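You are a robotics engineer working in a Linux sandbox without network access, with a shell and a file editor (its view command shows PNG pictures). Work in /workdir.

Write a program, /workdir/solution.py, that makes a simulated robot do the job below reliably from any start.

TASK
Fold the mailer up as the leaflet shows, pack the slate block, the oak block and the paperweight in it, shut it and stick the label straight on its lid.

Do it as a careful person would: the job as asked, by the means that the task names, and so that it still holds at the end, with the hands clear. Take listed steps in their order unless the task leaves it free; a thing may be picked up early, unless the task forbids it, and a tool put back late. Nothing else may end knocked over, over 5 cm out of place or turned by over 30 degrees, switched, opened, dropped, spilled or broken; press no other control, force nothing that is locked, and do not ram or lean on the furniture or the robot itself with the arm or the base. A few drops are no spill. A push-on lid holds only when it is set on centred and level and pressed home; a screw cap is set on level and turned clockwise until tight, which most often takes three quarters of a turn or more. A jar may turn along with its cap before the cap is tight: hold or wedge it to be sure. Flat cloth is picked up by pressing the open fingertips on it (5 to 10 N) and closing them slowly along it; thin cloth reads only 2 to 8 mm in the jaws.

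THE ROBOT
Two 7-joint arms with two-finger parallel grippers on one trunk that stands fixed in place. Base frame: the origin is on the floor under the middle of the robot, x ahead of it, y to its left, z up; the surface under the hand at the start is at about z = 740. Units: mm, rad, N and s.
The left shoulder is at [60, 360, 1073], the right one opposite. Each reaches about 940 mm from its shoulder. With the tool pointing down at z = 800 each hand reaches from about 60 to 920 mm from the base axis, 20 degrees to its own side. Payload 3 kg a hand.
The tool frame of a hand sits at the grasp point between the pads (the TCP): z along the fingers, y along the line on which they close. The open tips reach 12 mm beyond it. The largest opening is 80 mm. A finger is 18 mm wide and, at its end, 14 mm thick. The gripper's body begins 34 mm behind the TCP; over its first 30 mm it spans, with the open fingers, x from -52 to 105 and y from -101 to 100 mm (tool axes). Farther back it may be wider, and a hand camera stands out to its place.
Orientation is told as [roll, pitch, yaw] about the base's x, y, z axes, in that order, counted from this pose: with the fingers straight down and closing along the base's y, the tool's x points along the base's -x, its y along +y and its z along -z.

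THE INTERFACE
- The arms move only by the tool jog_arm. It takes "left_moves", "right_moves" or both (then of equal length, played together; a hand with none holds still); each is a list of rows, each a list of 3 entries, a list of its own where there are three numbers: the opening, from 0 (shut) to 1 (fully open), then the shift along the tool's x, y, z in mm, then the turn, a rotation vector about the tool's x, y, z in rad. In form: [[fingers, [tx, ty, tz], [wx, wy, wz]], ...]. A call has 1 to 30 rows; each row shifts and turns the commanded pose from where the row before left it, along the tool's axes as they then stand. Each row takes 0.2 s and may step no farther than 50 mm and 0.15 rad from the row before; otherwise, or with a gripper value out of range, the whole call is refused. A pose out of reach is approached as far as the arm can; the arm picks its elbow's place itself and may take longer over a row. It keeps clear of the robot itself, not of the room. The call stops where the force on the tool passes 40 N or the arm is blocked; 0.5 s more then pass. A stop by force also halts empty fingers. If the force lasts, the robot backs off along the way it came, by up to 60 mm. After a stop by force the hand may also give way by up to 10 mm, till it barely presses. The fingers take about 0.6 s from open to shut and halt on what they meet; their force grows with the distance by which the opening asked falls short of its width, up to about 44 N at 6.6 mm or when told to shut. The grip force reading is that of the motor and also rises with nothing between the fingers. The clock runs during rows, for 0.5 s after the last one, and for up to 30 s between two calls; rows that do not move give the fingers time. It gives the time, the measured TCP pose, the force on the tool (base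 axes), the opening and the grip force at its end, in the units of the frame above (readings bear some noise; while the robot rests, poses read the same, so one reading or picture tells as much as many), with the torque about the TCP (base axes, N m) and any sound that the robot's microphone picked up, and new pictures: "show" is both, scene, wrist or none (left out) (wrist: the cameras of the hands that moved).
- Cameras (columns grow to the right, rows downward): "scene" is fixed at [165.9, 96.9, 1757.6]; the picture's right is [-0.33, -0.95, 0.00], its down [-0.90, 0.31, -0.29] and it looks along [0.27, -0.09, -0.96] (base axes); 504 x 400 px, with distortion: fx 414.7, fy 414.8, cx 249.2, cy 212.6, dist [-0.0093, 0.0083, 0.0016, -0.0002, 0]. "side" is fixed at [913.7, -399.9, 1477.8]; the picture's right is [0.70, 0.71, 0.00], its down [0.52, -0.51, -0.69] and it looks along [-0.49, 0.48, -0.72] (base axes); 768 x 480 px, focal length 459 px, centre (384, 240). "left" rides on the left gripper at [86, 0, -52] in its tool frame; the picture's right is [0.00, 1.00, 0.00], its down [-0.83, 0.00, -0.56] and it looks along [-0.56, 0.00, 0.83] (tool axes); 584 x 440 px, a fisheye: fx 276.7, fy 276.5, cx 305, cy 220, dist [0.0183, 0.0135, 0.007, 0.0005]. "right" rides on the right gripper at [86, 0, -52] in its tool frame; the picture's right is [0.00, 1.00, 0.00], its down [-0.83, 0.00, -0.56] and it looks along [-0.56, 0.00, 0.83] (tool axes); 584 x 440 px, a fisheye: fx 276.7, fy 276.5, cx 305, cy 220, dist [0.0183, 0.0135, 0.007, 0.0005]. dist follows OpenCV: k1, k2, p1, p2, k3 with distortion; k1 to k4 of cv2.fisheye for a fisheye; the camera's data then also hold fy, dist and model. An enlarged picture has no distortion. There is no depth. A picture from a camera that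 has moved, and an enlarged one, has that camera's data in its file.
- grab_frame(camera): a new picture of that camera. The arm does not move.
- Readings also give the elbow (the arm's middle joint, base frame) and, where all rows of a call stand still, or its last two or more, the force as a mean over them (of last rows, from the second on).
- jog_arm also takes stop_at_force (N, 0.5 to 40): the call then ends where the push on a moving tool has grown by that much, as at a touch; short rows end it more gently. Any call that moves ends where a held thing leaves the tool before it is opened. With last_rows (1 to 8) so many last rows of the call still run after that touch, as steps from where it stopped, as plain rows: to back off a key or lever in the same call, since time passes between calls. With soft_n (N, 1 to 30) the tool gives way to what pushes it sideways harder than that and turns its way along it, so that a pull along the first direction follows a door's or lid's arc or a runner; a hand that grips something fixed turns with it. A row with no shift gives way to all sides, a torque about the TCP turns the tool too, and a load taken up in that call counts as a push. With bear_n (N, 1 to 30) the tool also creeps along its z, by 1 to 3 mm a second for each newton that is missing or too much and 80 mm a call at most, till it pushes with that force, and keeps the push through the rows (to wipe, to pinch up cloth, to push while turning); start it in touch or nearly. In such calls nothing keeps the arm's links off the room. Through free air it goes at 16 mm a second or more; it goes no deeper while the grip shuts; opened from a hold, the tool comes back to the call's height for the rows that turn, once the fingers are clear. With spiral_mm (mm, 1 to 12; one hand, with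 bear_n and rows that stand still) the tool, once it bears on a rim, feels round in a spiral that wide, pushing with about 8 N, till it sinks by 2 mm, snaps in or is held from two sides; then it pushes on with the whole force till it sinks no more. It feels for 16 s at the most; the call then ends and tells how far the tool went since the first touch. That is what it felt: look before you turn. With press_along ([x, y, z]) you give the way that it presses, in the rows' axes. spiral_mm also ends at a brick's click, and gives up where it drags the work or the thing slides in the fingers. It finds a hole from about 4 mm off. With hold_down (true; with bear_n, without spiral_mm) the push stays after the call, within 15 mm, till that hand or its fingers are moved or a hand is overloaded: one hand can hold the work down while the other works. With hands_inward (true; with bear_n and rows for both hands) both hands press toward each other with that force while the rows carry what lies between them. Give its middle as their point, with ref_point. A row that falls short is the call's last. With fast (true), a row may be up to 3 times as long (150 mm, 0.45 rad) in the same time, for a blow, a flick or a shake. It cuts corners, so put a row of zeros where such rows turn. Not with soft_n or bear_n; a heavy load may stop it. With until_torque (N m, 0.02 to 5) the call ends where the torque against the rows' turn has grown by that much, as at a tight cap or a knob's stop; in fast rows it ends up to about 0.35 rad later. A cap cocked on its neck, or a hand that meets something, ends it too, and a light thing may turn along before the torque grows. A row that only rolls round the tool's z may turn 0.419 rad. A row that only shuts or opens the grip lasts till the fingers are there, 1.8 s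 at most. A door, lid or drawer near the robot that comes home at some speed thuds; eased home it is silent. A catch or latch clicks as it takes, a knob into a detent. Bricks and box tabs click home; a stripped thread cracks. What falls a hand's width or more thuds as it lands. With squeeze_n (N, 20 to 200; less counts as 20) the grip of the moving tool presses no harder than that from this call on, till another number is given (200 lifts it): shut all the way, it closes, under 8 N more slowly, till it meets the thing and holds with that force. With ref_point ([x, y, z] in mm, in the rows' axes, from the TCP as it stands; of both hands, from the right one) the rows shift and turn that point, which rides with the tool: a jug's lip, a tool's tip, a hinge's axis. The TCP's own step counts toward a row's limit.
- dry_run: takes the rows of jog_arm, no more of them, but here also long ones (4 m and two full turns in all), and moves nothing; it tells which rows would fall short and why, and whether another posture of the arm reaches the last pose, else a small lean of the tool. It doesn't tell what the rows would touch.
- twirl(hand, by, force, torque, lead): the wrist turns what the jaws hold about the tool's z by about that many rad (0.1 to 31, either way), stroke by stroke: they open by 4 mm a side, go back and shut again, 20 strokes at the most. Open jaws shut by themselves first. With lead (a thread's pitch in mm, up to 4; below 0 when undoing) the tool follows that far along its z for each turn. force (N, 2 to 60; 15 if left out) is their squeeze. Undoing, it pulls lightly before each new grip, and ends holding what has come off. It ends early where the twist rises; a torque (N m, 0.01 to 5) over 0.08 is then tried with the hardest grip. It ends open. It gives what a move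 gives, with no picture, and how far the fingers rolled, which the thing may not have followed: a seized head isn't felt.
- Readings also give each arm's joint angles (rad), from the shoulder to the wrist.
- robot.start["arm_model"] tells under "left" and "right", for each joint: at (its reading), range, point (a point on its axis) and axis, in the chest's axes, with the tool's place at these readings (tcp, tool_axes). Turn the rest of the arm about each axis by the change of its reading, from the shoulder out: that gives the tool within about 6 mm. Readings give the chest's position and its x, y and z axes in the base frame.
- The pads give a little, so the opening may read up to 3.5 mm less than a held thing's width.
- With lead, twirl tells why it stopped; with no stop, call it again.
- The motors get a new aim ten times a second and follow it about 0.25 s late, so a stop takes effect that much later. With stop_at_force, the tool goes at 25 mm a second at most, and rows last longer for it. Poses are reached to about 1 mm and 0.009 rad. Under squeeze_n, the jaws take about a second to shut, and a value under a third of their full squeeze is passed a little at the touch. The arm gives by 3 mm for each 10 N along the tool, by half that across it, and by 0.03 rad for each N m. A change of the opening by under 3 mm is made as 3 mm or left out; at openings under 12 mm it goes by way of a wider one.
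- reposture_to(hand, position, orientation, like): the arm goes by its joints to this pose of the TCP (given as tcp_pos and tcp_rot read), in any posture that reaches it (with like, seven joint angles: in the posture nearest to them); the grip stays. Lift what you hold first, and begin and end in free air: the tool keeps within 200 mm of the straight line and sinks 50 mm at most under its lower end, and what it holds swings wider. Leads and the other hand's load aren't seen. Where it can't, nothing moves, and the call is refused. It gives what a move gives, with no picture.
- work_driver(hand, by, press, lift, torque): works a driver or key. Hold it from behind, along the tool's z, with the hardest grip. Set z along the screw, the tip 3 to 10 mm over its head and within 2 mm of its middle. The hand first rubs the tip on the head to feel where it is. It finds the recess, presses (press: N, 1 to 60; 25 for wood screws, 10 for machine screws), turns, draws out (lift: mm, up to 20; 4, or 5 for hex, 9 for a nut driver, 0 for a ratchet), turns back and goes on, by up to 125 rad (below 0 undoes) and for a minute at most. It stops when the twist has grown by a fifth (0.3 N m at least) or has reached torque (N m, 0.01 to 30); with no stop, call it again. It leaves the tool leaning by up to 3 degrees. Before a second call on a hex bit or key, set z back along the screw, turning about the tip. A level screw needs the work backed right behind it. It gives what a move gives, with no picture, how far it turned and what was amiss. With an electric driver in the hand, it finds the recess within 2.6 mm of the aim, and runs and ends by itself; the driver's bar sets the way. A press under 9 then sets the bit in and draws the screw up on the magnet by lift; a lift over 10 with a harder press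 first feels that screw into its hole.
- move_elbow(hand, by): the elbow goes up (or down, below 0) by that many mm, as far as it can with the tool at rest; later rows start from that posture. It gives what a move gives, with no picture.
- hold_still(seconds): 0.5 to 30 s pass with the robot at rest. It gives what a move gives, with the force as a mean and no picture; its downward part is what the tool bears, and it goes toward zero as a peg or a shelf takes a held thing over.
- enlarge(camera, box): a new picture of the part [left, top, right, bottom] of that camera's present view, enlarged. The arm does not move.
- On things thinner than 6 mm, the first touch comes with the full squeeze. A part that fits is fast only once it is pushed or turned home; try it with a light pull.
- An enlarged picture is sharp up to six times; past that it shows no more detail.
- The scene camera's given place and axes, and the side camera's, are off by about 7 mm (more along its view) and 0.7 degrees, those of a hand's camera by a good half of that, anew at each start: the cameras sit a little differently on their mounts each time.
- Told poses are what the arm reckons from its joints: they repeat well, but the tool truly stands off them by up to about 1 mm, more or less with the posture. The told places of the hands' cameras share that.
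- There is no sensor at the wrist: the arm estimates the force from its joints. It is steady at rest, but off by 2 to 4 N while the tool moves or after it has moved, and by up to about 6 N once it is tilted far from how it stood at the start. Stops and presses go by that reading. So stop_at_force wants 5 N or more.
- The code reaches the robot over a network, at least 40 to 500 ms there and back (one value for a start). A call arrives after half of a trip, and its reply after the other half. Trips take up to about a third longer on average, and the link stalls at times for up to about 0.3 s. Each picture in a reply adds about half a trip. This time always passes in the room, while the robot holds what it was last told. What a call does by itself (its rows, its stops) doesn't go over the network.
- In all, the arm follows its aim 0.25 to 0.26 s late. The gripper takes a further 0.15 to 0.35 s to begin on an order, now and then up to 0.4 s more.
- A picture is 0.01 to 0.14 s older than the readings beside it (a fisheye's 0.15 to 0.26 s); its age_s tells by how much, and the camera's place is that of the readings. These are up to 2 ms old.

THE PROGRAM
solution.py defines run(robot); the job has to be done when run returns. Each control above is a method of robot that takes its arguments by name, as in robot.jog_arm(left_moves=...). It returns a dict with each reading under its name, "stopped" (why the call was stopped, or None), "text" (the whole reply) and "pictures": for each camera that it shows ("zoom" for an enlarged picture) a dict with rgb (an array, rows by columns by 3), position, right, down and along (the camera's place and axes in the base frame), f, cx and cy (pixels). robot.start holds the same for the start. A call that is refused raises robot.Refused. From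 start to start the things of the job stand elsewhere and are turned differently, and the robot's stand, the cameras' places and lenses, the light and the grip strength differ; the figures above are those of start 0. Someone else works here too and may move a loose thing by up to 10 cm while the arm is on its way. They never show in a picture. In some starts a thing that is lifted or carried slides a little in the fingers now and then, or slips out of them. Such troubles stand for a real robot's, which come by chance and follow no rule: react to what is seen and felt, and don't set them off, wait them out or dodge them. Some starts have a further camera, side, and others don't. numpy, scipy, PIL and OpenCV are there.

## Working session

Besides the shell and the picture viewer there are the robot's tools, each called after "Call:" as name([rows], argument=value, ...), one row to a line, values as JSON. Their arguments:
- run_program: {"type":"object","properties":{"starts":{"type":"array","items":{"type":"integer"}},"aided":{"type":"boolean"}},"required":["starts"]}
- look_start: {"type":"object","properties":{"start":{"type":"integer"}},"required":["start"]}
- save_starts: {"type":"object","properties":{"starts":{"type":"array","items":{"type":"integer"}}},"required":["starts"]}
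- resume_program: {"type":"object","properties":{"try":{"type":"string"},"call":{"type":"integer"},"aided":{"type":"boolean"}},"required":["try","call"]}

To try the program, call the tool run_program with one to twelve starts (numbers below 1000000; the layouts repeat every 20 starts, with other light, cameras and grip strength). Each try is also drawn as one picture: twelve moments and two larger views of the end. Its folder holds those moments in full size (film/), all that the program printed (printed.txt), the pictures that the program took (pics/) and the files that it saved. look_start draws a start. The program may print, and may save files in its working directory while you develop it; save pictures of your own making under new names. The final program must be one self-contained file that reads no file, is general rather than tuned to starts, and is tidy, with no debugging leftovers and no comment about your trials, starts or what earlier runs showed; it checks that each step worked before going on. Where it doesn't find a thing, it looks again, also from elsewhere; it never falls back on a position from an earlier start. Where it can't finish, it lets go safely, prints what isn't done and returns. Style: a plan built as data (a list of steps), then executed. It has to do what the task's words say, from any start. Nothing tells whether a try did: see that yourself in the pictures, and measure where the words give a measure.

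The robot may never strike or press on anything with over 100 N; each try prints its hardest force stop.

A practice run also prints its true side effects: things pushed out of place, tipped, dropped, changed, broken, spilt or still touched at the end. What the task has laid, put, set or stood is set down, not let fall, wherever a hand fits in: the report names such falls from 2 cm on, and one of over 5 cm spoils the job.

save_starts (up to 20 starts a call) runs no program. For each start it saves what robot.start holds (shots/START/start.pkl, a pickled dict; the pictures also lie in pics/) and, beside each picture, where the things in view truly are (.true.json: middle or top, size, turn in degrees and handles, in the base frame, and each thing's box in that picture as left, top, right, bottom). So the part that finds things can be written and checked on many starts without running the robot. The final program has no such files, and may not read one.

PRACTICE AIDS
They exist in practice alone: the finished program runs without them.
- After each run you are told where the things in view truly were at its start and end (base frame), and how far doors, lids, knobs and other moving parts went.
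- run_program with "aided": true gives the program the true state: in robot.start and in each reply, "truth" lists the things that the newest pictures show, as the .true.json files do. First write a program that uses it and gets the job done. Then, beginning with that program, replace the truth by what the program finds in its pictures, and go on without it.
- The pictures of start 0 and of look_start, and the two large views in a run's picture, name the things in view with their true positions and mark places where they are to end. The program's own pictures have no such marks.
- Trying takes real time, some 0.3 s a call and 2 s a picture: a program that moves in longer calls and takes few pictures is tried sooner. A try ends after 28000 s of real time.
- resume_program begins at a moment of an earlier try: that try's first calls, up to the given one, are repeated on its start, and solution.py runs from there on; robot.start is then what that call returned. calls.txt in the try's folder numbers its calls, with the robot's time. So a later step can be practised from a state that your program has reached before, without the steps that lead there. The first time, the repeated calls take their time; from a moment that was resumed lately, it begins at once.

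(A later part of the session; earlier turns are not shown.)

Call:
run_program(starts=[100,109,111,115,116,119], aided=true)

```text
start 100: the program ran to its end; ended at 1362 s after 730 calls; force stops 0; side effects: none; picture: runs/089_start100/film.png
truly, at the start (base frame, mm): mailer middle [357.0, 135.0, 741.0], turned -65.0 degrees; slate block middle [608.0, -68.0, 748.0], turned -150.0 degrees; mailer inside top [360.0, 136.0, 743.0], turned -65.0 degrees; oak block middle [707.0, -151.0, 748.0], turned -143.0 degrees; paperweight middle [514.0, -224.0, 749.0], turned -55.0 degrees; label middle [548.0, 406.0, 815.0], turned -72.0 degrees; label feeder middle [586.0, 419.0, 777.0], turned -72.0 degrees; mailer left lid wing middle [465.0, 301.0, 741.0], turned to 0.0 degrees (shut 90.0, open 0.0); mailer tuck flap middle [582.0, 238.0, 741.0], turned to -0.0 degrees (shut 90.0, open 0.0); mailer lid middle [510.0, 205.0, 741.0], turned to -0.0 degrees (shut 90.0, open 0.0); mailer left back ear middle [386.0, 272.0, 741.0], turned to 0.0 degrees (shut 90.0, open 0.0); mailer back wall middle [434.0, 170.0, 741.0], turned to -0.0 degrees (shut 90.0, open 0.0); silver polish tin lid middle [555.0, -500.0, 879.0], turned -90.0 degrees; mailer right lid wing middle [554.0, 107.0, 741.0], turned to 0.0 degrees (shut 90.0, open 0.0); mailer right inner wall middle [439.0, -47.0, 741.0], turned to -0.0 degrees (shut 90.0, open 0.0); silver polish tin middle [555.0, -500.0, 870.0], turned -90.0 degrees
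truly, at the end (base frame, mm): mailer middle [477.0, 32.0, 741.0], turned -89.0 degrees; slate block middle [469.0, 84.0, 751.0], turned -179.0 degrees; mailer inside top [481.0, 32.0, 743.0], turned -89.0 degrees; oak block middle [471.0, 44.0, 751.0], turned -179.0 degrees; paperweight middle [474.0, -4.0, 752.0], turned -178.0 degrees; label middle [476.0, 19.0, 808.0], turned -88.0 degrees; polishing cloth middle [385.0, -504.0, 861.0], its own corners [[286.0, -397.0, 861.0], [275.0, -591.0, 861.0], [472.0, -604.0, 862.0], [483.0, -410.0, 862.0]], 100% lying open; silver polish tin lid middle [555.0, -500.0, 879.0], turned -90.0 degrees; silver polish tin middle [555.0, -500.0, 870.0], turned -90.0 degrees; mailer left wall top middle [475.0, 122.0, 808.0], turned to 93.4 degrees (shut 90.0, open 0.0); label feeder middle [591.0, 421.0, 777.0], turned -72.0 degrees; mailer right wall top middle [479.0, -58.0, 808.0], turned to 92.7 degrees (shut 90.0, open 0.0); mailer left outer wall middle [475.0, 126.0, 775.0], turned to 89.6 degrees (shut 90.0, open 0.0); mailer left front ear middle [446.0, 122.0, 774.0], turned to 89.5 degrees (shut 90.0, open 0.0); mailer left lid wing middle [477.0, 115.0, 782.0], turned to 89.0 degrees (shut 90.0, open 0.0); mailer left inner wall middle [475.0, 119.0, 775.0], turned to 86.1 degrees (shut 90.0, open 0.0)
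truly, parts that move: mailer left lid wing turns from 90 (shut) to 0 (open) degrees: 0 at the start, -7.6 to 91.3 on the way, 89 at the end; mailer tuck flap turns from 90 (shut) to 0 (open) degrees: -0 at the start, -0 to 113.3 on the way, 88.1 at the end; mailer lid turns from 90 (shut) to 0 (open) degrees: -0 at the start, -5.4 to 91.5 on the way, 91.5 at the end; mailer left back ear turns from 90 (shut) to 0 (open) degrees: 0 at the start, -1.2 to 161.6 on the way, 89.5 at the end; mailer back wall turns from 90 (shut) to 0 (open) degrees: -0 at the start, -0.2 to 91.2 on the way, 91.1 at the end; mailer right lid wing turns from 90 (shut) to 0 (open) degrees: 0 at the start, -1.3 to 92.7 on the way, 88.1 at the end; mailer right inner wall turns from 90 (shut) to 0 (open) degrees: -0 at the start, -0 to 110 on the way, 87.7 at the end; mailer right wall top turns from 90 (shut) to 0 (open) degrees: -0 at the start, -0.6 to 95.1 on the way, 92.7 at the end

start 109: the program ran to its end; ended at 1603 s after 788 calls; force stops 1, the hardest at 40 N; side effects: none; picture: runs/089_start109/film.png
truly, at the start (base frame, mm): mailer middle [356.0, 194.0, 741.0], turned -97.0 degrees; slate block middle [605.0, -1.0, 748.0], turned -135.0 degrees; mailer inside top [360.0, 193.0, 743.0], turned -97.0 degrees; oak block middle [422.0, -135.0, 748.0], turned 94.0 degrees; paperweight middle [514.0, -164.0, 749.0], turned 42.0 degrees; label middle [448.0, 459.0, 815.0], turned -52.0 degrees; mailer left back ear middle [453.0, 295.0, 741.0], turned to 0.0 degrees (shut 90.0, open 0.0); mailer left outer wall middle [372.0, 320.0, 741.0], turned to -0.0 degrees (shut 90.0, open 0.0); mailer left wall top middle [377.0, 356.0, 741.0], turned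 to -0.0 degrees (shut 90.0, open 0.0); mailer left lid wing middle [536.0, 278.0, 741.0], turned to 0.0 degrees (shut 90.0, open 0.0); mailer left inner wall middle [381.0, 392.0, 741.0], turned to -0.0 degrees (shut 90.0, open 0.0); mailer back wall middle [441.0, 183.0, 741.0], turned to -0.0 degrees (shut 90.0, open 0.0); label feeder middle [480.0, 484.0, 777.0], turned -52.0 degrees; mailer left front ear middle [288.0, 316.0, 741.0], turned to -0.0 degrees (shut 90.0, open 0.0); mailer lid middle [523.0, 172.0, 741.0], turned to -0.0 degrees (shut 90.0, open 0.0); mailer right inner wall middle [331.0, -4.0, 741.0], turned to -0.0 degrees (shut 90.0, open 0.0)
truly, at the end (base frame, mm): mailer middle [475.0, 71.0, 741.0], turned -87.0 degrees; mailer inside top [479.0, 71.0, 743.0], turned -87.0 degrees; oak block middle [469.0, 82.0, 751.0], turned -178.0 degrees; label middle [473.0, 53.0, 808.0], turned -86.0 degrees; silver polish tin lid middle [505.0, -400.0, 879.0], turned -90.0 degrees; silver polish tin middle [505.0, -400.0, 870.0], turned -90.0 degrees; polishing cloth middle [335.0, -404.0, 861.0], its own corners [[236.0, -297.0, 861.0], [225.0, -491.0, 861.0], [422.0, -504.0, 862.0], [433.0, -310.0, 862.0]], 100% lying open; lamp plug middle [640.0, -360.0, 932.0], turned 0.0 degrees; mailer left wall top middle [471.0, 161.0, 808.0], turned to 93.4 degrees (shut 90.0, open 0.0); mailer left outer wall middle [471.0, 164.0, 775.0], turned to 89.6 degrees (shut 90.0, open 0.0); mailer left lid wing middle [473.0, 153.0, 782.0], turned to 88.9 degrees (shut 90.0, open 0.0); mailer left front ear middle [442.0, 159.0, 774.0], turned to 89.5 degrees (shut 90.0, open 0.0); mailer left inner wall middle [471.0, 157.0, 775.0], turned to 86.1 degrees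 (shut 90.0, open 0.0); label feeder middle [480.0, 484.0, 777.0], turned -52.0 degrees; mailer left back ear middle [499.0, 162.0, 773.0], turned to 89.5 degrees (shut 90.0, open 0.0); mailer lid middle [475.0, 71.0, 806.0], turned to 91.5 degrees (shut 90.0, open 0.0)
truly, parts that move: mailer left back ear turns from 90 (shut) to 0 (open) degrees: 0 at the start, -4.3 to 161.2 on the way, 89.5 at the end; mailer left outer wall turns from 90 (shut) to 0 (open) degrees: -0 at the start, -0.8 to 90.5 on the way, 89.6 at the end; mailer left wall top turns from 90 (shut) to 0 (open) degrees: -0 at the start, -0.7 to 99 on the way, 93.4 at the end; mailer left lid wing turns from 90 (shut) to 0 (open) degrees: 0 at the start, -8.4 to 89.6 on the way, 88.9 at the end; mailer left inner wall turns from 90 (shut) to 0 (open) degrees: -0 at the start, -0 to 107.6 on the way, 86.1 at the end; mailer back wall turns from 90 (shut) to 0 (open) degrees: -0 at the start, -0.2 to 91.2 on the way, 91.1 at the end; mailer left front ear turns from 90 (shut) to 0 (open) degrees: -0 at the start, -12.1 to 160.7 on the way, 89.5 at the end; mailer lid turns from 90 (shut) to 0 (open) degrees: -0 at the start, -5.6 to 91.5 on the way, 91.5 at the end

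start 111: the program ran to its end; ended at 1620 s after 784 calls; force stops 0; side effects: none; picture: runs/089_start111/film.png
truly, at the start (base frame, mm): mailer middle [350.0, 243.0, 741.0], turned -115.0 degrees; slate block middle [422.0, -46.0, 748.0], turned -8.0 degrees; mailer inside top [354.0, 242.0, 743.0], turned -115.0 degrees; oak block middle [520.0, -85.0, 748.0], turned -6.0 degrees; paperweight middle [509.0, 26.0, 749.0], turned -40.0 degrees; label middle [536.0, 454.0, 815.0], turned -116.0 degrees; mailer left back ear middle [473.0, 311.0, 741.0], turned to 0.0 degrees (shut 90.0, open 0.0); mailer left outer wall middle [403.0, 359.0, 741.0], turned to -0.0 degrees (shut 90.0, open 0.0); mailer left wall top middle [419.0, 392.0, 741.0], turned to -0.0 degrees (shut 90.0, open 0.0); mailer left inner wall middle [434.0, 425.0, 741.0], turned to -0.0 degrees (shut 90.0, open 0.0); label feeder middle [573.0, 437.0, 777.0], turned -116.0 degrees; mailer left lid wing middle [548.0, 270.0, 741.0], turned to 0.0 degrees (shut 90.0, open 0.0); mailer left front ear middle [322.0, 381.0, 741.0], turned to -0.0 degrees (shut 90.0, open 0.0); mailer back wall middle [428.0, 208.0, 741.0], turned to -0.0 degrees (shut 90.0, open 0.0); mailer lid middle [504.0, 173.0, 741.0], turned to -0.0 degrees (shut 90.0, open 0.0); mailer front wall middle [273.0, 279.0, 741.0], turned to 0.0 degrees (shut 90.0, open 0.0)
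truly, at the end (base frame, mm): mailer middle [450.0, 163.0, 741.0], turned -85.0 degrees; slate block middle [440.0, 214.0, 751.0], turned 6.0 degrees; mailer inside top [454.0, 163.0, 743.0], turned -85.0 degrees; oak block middle [444.0, 175.0, 751.0], turned 6.0 degrees; paperweight middle [449.0, 128.0, 752.0], turned -174.0 degrees; label middle [450.0, 146.0, 808.0], turned -85.0 degrees; silver polish tin lid middle [505.0, -400.0, 879.0], turned -90.0 degrees; silver polish tin middle [505.0, -400.0, 870.0], turned -90.0 degrees; polishing cloth middle [335.0, -404.0, 861.0], its own corners [[236.0, -297.0, 861.0], [225.0, -491.0, 861.0], [422.0, -504.0, 862.0], [433.0, -310.0, 862.0]], 100% lying open; lamp plug middle [640.0, -360.0, 932.0], turned 0.0 degrees; mailer left wall top middle [442.0, 253.0, 808.0], turned to 93.3 degrees (shut 90.0, open 0.0); mailer left lid wing middle [445.0, 245.0, 782.0], turned to 89.0 degrees (shut 90.0, open 0.0); mailer left outer wall middle [442.0, 256.0, 775.0], turned to 89.6 degrees (shut 90.0, open 0.0); mailer left inner wall middle [442.0, 249.0, 775.0], turned to 86.1 degrees (shut 90.0, open 0.0); mailer left front ear middle [413.0, 250.0, 774.0], turned to 89.5 degrees (shut 90.0, open 0.0); mailer left back ear middle [470.0, 255.0, 773.0], turned to 89.5 degrees (shut 90.0, open 0.0)
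truly, parts that move: mailer left back ear turns from 90 (shut) to 0 (open) degrees: 0 at the start, -6.6 to 161.2 on the way, 89.5 at the end; mailer left outer wall turns from 90 (shut) to 0 (open) degrees: -0 at the start, -1 to 90.5 on the way, 89.6 at the end; mailer left wall top turns from 90 (shut) to 0 (open) degrees: -0 at the start, -0.6 to 99 on the way, 93.3 at the end; mailer left inner wall turns from 90 (shut) to 0 (open) degrees: -0 at the start, -0 to 107.2 on the way, 86.1 at the end; mailer left lid wing turns from 90 (shut) to 0 (open) degrees: 0 at the start, -1.3 to 90.3 on the way, 89 at the end; mailer left front ear turns from 90 (shut) to 0 (open) degrees: -0 at the start, -10 to 160.3 on the way, 89.5 at the end; mailer back wall turns from 90 (shut) to 0 (open) degrees: -0 at the start, -0.2 to 91.2 on the way, 91.1 at the end; mailer lid turns from 90 (shut) to 0 (open) degrees: -0 at the start, -5.3 to 91.5 on the way, 91.5 at the end

start 115: the program ran to its end; ended at 1394 s after 665 calls; force stops 0; side effects: none; picture: runs/089_start115/film.png
truly, at the start (base frame, mm): mailer middle [375.0, 118.0, 741.0], turned -120.0 degrees; slate block middle [679.0, -91.0, 748.0], turned 163.0 degrees; mailer inside top [378.0, 116.0, 743.0], turned -120.0 degrees; oak block middle [614.0, -231.0, 748.0], turned -137.0 degrees; paperweight middle [527.0, -216.0, 749.0], turned 97.0 degrees; label middle [612.0, 353.0, 815.0], turned -58.0 degrees; mailer right lid wing middle [468.0, -58.0, 741.0], turned to 0.0 degrees (shut 90.0, open 0.0); label feeder middle [646.0, 375.0, 777.0], turned -58.0 degrees; mailer right back ear middle [392.0, -22.0, 741.0], turned to 0.0 degrees (shut 90.0, open 0.0); silver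 polish tin lid middle [555.0, -500.0, 879.0], turned -90.0 degrees; mailer tuck flap middle [590.0, -6.0, 741.0], turned to -0.0 degrees (shut 90.0, open 0.0); silver polish tin middle [555.0, -500.0, 870.0], turned -90.0 degrees; mailer lid middle [521.0, 34.0, 741.0], turned to -0.0 degrees (shut 90.0, open 0.0); mailer left inner wall middle [474.0, 291.0, 741.0], turned to -0.0 degrees (shut 90.0, open 0.0); lamp plug middle [690.0, -460.0, 932.0], turned 0.0 degrees; polishing cloth middle [385.0, -504.0, 861.0], its own corners [[286.0, -397.0, 861.0], [275.0, -591.0, 861.0], [472.0, -604.0, 862.0], [483.0, -410.0, 862.0]], 100% lying open
truly, at the end (base frame, mm): mailer middle [462.0, 71.0, 741.0], turned -88.0 degrees; slate block middle [453.0, 124.0, 751.0], turned 1.0 degrees; mailer inside top [466.0, 72.0, 743.0], turned -88.0 degrees; oak block middle [455.0, 84.0, 751.0], turned 2.0 degrees; paperweight middle [455.0, 36.0, 752.0], turned -178.0 degrees; label middle [456.0, 57.0, 808.0], turned -89.0 degrees; polishing cloth middle [385.0, -504.0, 861.0], its own corners [[286.0, -397.0, 861.0], [275.0, -591.0, 861.0], [472.0, -604.0, 862.0], [483.0, -410.0, 862.0]], 100% lying open; mailer left wall top middle [459.0, 162.0, 808.0], turned to 92.9 degrees (shut 90.0, open 0.0); silver polish tin lid middle [555.0, -500.0, 879.0], turned -90.0 degrees; silver polish tin middle [555.0, -500.0, 870.0], turned -90.0 degrees; mailer left lid wing middle [461.0, 154.0, 782.0], turned to 88.1 degrees (shut 90.0, open 0.0); mailer left outer wall middle [459.0, 165.0, 775.0], turned to 89.6 degrees (shut 90.0, open 0.0); mailer left front ear middle [430.0, 161.0, 774.0], turned to 89.5 degrees (shut 90.0, open 0.0); mailer left inner wall middle [459.0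, 158.0, 776.0], turned to 87.5 degrees (shut 90.0, open 0.0); mailer left back ear middle [487.0, 162.0, 773.0], turned to 89.5 degrees (shut 90.0, open 0.0); lamp plug middle [690.0, -460.0, 932.0], turned 0.0 degrees
truly, parts that move: mailer right lid wing turns from 90 (shut) to 0 (open) degrees: 0 at the start, -7.8 to 92.9 on the way, 88.1 at the end; mailer right back ear turns from 90 (shut) to 0 (open) degrees: 0 at the start, -6.7 to 147 on the way, 89.5 at the end; mailer tuck flap turns from 90 (shut) to 0 (open) degrees: -0 at the start, -0.1 to 117.2 on the way, 88.1 at the end; mailer lid turns from 90 (shut) to 0 (open) degrees: -0 at the start, -5.7 to 91.5 on the way, 91.5 at the end; mailer left inner wall turns from 90 (shut) to 0 (open) degrees: -0 at the start, -0 to 109.4 on the way, 87.5 at the end; mailer left wall top turns from 90 (shut) to 0 (open) degrees: -0 at the start, -0 to 99.1 on the way, 92.9 at the end; mailer left outer wall turns from 90 (shut) to 0 (open) degrees: -0 at the start, -0.5 to 90.5 on the way, 89.6 at the end; mailer left front ear turns from 90 (shut) to 0 (open) degrees: -0 at the start, -9.4 to 160.5 on the way, 89.5 at the end

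start 116: the program ran to its end; ended at 1751 s after 734 calls; force stops 0; side effects: none; picture: runs/089_start116/film.png
truly, at the start (base frame, mm): mailer middle [525.0, 28.0, 741.0], turned -2.0 degrees; slate block middle [704.0, -99.0, 748.0], turned -112.0 degrees; mailer inside top [525.0, 32.0, 743.0], turned -2.0 degrees; oak block middle [647.0, -202.0, 748.0], turned -29.0 degrees; paperweight middle [492.0, -184.0, 749.0], turned -17.0 degrees; label middle [697.0, 447.0, 815.0], turned -111.0 degrees; lamp plug middle [740.0, -460.0, 932.0], turned 0.0 degrees; silver polish tin lid middle [605.0, -500.0, 879.0], turned -90.0 degrees; silver polish tin middle [605.0, -500.0, 870.0], turned -90.0 degrees; polishing cloth middle [435.0, -504.0, 861.0], its own corners [[336.0, -397.0, 861.0], [325.0, -591.0, 861.0], [522.0, -604.0, 862.0], [533.0, -410.0, 862.0]], 100% lying open; label feeder middle [735.0, 433.0, 777.0], turned -111.0 degrees; mailer tuck flap middle [534.0, 276.0, 741.0], turned to -0.0 degrees (shut 90.0, open 0.0); mailer right lid wing middle [638.0, 192.0, 741.0], turned to 0.0 degrees (shut 90.0, open 0.0); mailer lid middle [531.0, 196.0, 741.0], turned to -0.0 degrees (shut 90.0, open 0.0); mailer left lid wing middle [424.0, 200.0, 741.0], turned to 0.0 degrees (shut 90.0, open 0.0); battery middle [483.0, -661.0, 891.0], turned -90.0 degrees
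truly, at the end (base frame, mm): mailer middle [461.0, 63.0, 741.0], turned -88.0 degrees; slate block middle [456.0, 114.0, 751.0], turned -178.0 degrees; mailer inside top [465.0, 63.0, 743.0], turned -88.0 degrees; oak block middle [458.0, 75.0, 751.0], turned -178.0 degrees; paperweight middle [458.0, 27.0, 752.0], turned 1.0 degrees; label middle [460.0, 47.0, 808.0], turned -88.0 degrees; polishing cloth middle [435.0, -504.0, 861.0], its own corners [[336.0, -397.0, 861.0], [325.0, -591.0, 861.0], [522.0, -604.0, 862.0], [533.0, -410.0, 862.0]], 100% lying open; mailer left wall top middle [458.0, 153.0, 808.0], turned to 93.1 degrees (shut 90.0, open 0.0); silver polish tin lid middle [605.0, -500.0, 879.0], turned -90.0 degrees; mailer left outer wall middle [458.0, 157.0, 775.0], turned to 89.6 degrees (shut 90.0, open 0.0); mailer left lid wing middle [460.0, 146.0, 782.0], turned to 88.7 degrees (shut 90.0, open 0.0); mailer left front ear middle [429.0, 152.0, 774.0], turned to 89.5 degrees (shut 90.0, open 0.0); silver polish tin middle [605.0, -500.0, 870.0], turned -90.0 degrees; mailer left inner wall middle [458.0, 150.0, 775.0], turned to 86.6 degrees (shut 90.0, open 0.0); mailer left back ear middle [486.0, 154.0, 773.0], turned to 89.5 degrees (shut 90.0, open 0.0); mailer lid middle [461.0, 63.0, 806.0], turned to 91.5 degrees (shut 90.0, open 0.0)
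truly, parts that move: mailer tuck flap turns from 90 (shut) to 0 (open) degrees: -0 at the start, -0 to 118.3 on the way, 88.1 at the end; mailer right lid wing turns from 90 (shut) to 0 (open) degrees: 0 at the start, -9 to 90.5 on the way, 88.1 at the end; mailer lid turns from 90 (shut) to 0 (open) degrees: -0 at the start, -5 to 91.5 on the way, 91.5 at the end; mailer left lid wing turns from 90 (shut) to 0 (open) degrees: 0 at the start, -1.3 to 91.5 on the way, 88.7 at the end; mailer back wall turns from 90 (shut) to 0 (open) degrees: -0 at the start, -0.2 to 91.2 on the way, 91.1 at the end; mailer left back ear turns from 90 (shut) to 0 (open) degrees: 0 at the start, -6.5 to 161.7 on the way, 89.5 at the end; mailer left front ear turns from 90 (shut) to 0 (open) degrees: -0 at the start, -10.5 to 160.6 on the way, 89.5 at the end; mailer right front ear turns from 90 (shut) to 0 (open) degrees: -0 at the start, -10.5 to 157.6 on the way, 89.5 at the end

start 119: the program ran to its end; ended at 1280 s after 668 calls; force stops 0; side effects: none; picture: runs/089_start119/film.png
truly, at the start (base frame, mm): mailer middle [381.0, 53.0, 741.0], turned -71.0 degrees; slate block middle [643.0, -136.0, 748.0], turned 156.0 degrees; mailer inside top [385.0, 54.0, 743.0], turned -71.0 degrees; oak block middle [552.0, -152.0, 748.0], turned -166.0 degrees; paperweight middle [321.0, -218.0, 749.0], turned -45.0 degrees; label middle [545.0, 410.0, 815.0], turned -78.0 degrees; lamp plug middle [690.0, -460.0, 932.0], turned 0.0 degrees; silver polish tin lid middle [555.0, -500.0, 879.0], turned -90.0 degrees; silver polish tin middle [555.0, -500.0, 870.0], turned -90.0 degrees; mailer left lid wing middle [506.0, 207.0, 741.0], turned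 to 0.0 degrees (shut 90.0, open 0.0); label feeder middle [584.0, 418.0, 777.0], turned -78.0 degrees; mailer tuck flap middle [616.0, 132.0, 741.0], turned to -0.0 degrees (shut 90.0, open 0.0); mailer lid middle [540.0, 106.0, 741.0], turned to -0.0 degrees (shut 90.0, open 0.0); mailer right inner wall middle [444.0, -137.0, 741.0], turned to -0.0 degrees (shut 90.0, open 0.0); polishing cloth middle [385.0, -504.0, 861.0], its own corners [[286.0, -397.0, 861.0], [275.0, -591.0, 861.0], [472.0, -604.0, 862.0], [483.0, -410.0, 862.0]], 100% lying open; mailer left back ear middle [424.0, 186.0, 741.0], turned to 0.0 degrees (shut 90.0, open 0.0)
truly, at the end (base frame, mm): mailer middle [460.0, 65.0, 741.0], turned -86.0 degrees; slate block middle [452.0, 115.0, 751.0], turned 3.0 degrees; mailer inside top [464.0, 66.0, 743.0], turned -86.0 degrees; oak block middle [455.0, 76.0, 751.0], turned -177.0 degrees; paperweight middle [458.0, 29.0, 752.0], turned 3.0 degrees; label middle [462.0, 50.0, 808.0], turned -87.0 degrees; polishing cloth middle [385.0, -504.0, 861.0], its own corners [[286.0, -397.0, 861.0], [275.0, -591.0, 861.0], [472.0, -604.0, 862.0], [483.0, -410.0, 862.0]], 100% lying open; mailer left wall top middle [455.0, 155.0, 808.0], turned to 92.5 degrees (shut 90.0, open 0.0); silver polish tin lid middle [555.0, -500.0, 879.0], turned -90.0 degrees; silver polish tin middle [555.0, -500.0, 870.0], turned -90.0 degrees; mailer left outer wall middle [454.0, 159.0, 775.0], turned to 89.6 degrees (shut 90.0, open 0.0); mailer left lid wing middle [457.0, 148.0, 782.0], turned to 88.1 degrees (shut 90.0, open 0.0); mailer left front ear middle [425.0, 153.0, 774.0], turned to 89.5 degrees (shut 90.0, open 0.0); mailer left inner wall middle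 [455.0, 152.0, 776.0], turned to 87.8 degrees (shut 90.0, open 0.0); mailer left back ear middle [483.0, 157.0, 773.0], turned to 89.5 degrees (shut 90.0, open 0.0); label feeder middle [584.0, 418.0, 777.0], turned -78.0 degrees
truly, parts that move: mailer left lid wing turns from 90 (shut) to 0 (open) degrees: 0 at the start, -1.3 to 89.6 on the way, 88.1 at the end; mailer tuck flap turns from 90 (shut) to 0 (open) degrees: -0 at the start, -0.4 to 110.7 on the way, 88.1 at the end; mailer lid turns from 90 (shut) to 0 (open) degrees: -0 at the start, -4.9 to 91.5 on the way, 91.5 at the end; mailer right inner wall turns from 90 (shut) to 0 (open) degrees: -0 at the start, -0 to 109.9 on the way, 85.7 at the end; mailer left back ear turns from 90 (shut) to 0 (open) degrees: 0 at the start, -1.2 to 160.8 on the way, 89.5 at the end; mailer right wall top turns from 90 (shut) to 0 (open) degrees: -0 at the start, -0.6 to 95 on the way, 94 at the end; mailer left inner wall turns from 90 (shut) to 0 (open) degrees: -0 at the start, -0 to 110 on the way, 87.8 at the end; mailer left wall top turns from 90 (shut) to 0 (open) degrees: -0 at the start, -0 to 99 on the way, 92.5 at the end
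```

```bash
cd /workdir; ls; wc -l src/*; cat dev.sh final.sh; ls runs | tail -20
```

```text
__pycache__
aid.sh
chk.py
dev.sh
exp.sh
fake.py
fakeall.sh
final.sh
kin.py
lib.py
log.txt
old
pics
runs
shots
solution.py
src
start0
tmp
vis0.py
   277 src/10_geo.py
   152 src/15_model.py
   152 src/20_steps.py
    71 src/25_arms.py
   254 src/30_vision.py
   257 src/35_eyes.py
   359 src/40_folds.py
   120 src/45_pack.py
   285 src/50_plan.py
   157 src/60_job.py
  2084 total
#!/bin/bash
cd /workdir; cat src/[1-6]*.py tmp/dev4.py tmp/model.py "$@" > solution.py
#!/bin/bash
cd /workdir; cat src/[1-6]*.py > solution.py
086_start14
087_start14
088_start100
088_start104
088_start106
088_start107
088_start109
088_start110
088_start111
088_start114
088_start115
088_start116
088_start118
088_start119
089_start100
089_start109
089_start111
089_start115
089_start116
089_start119
```

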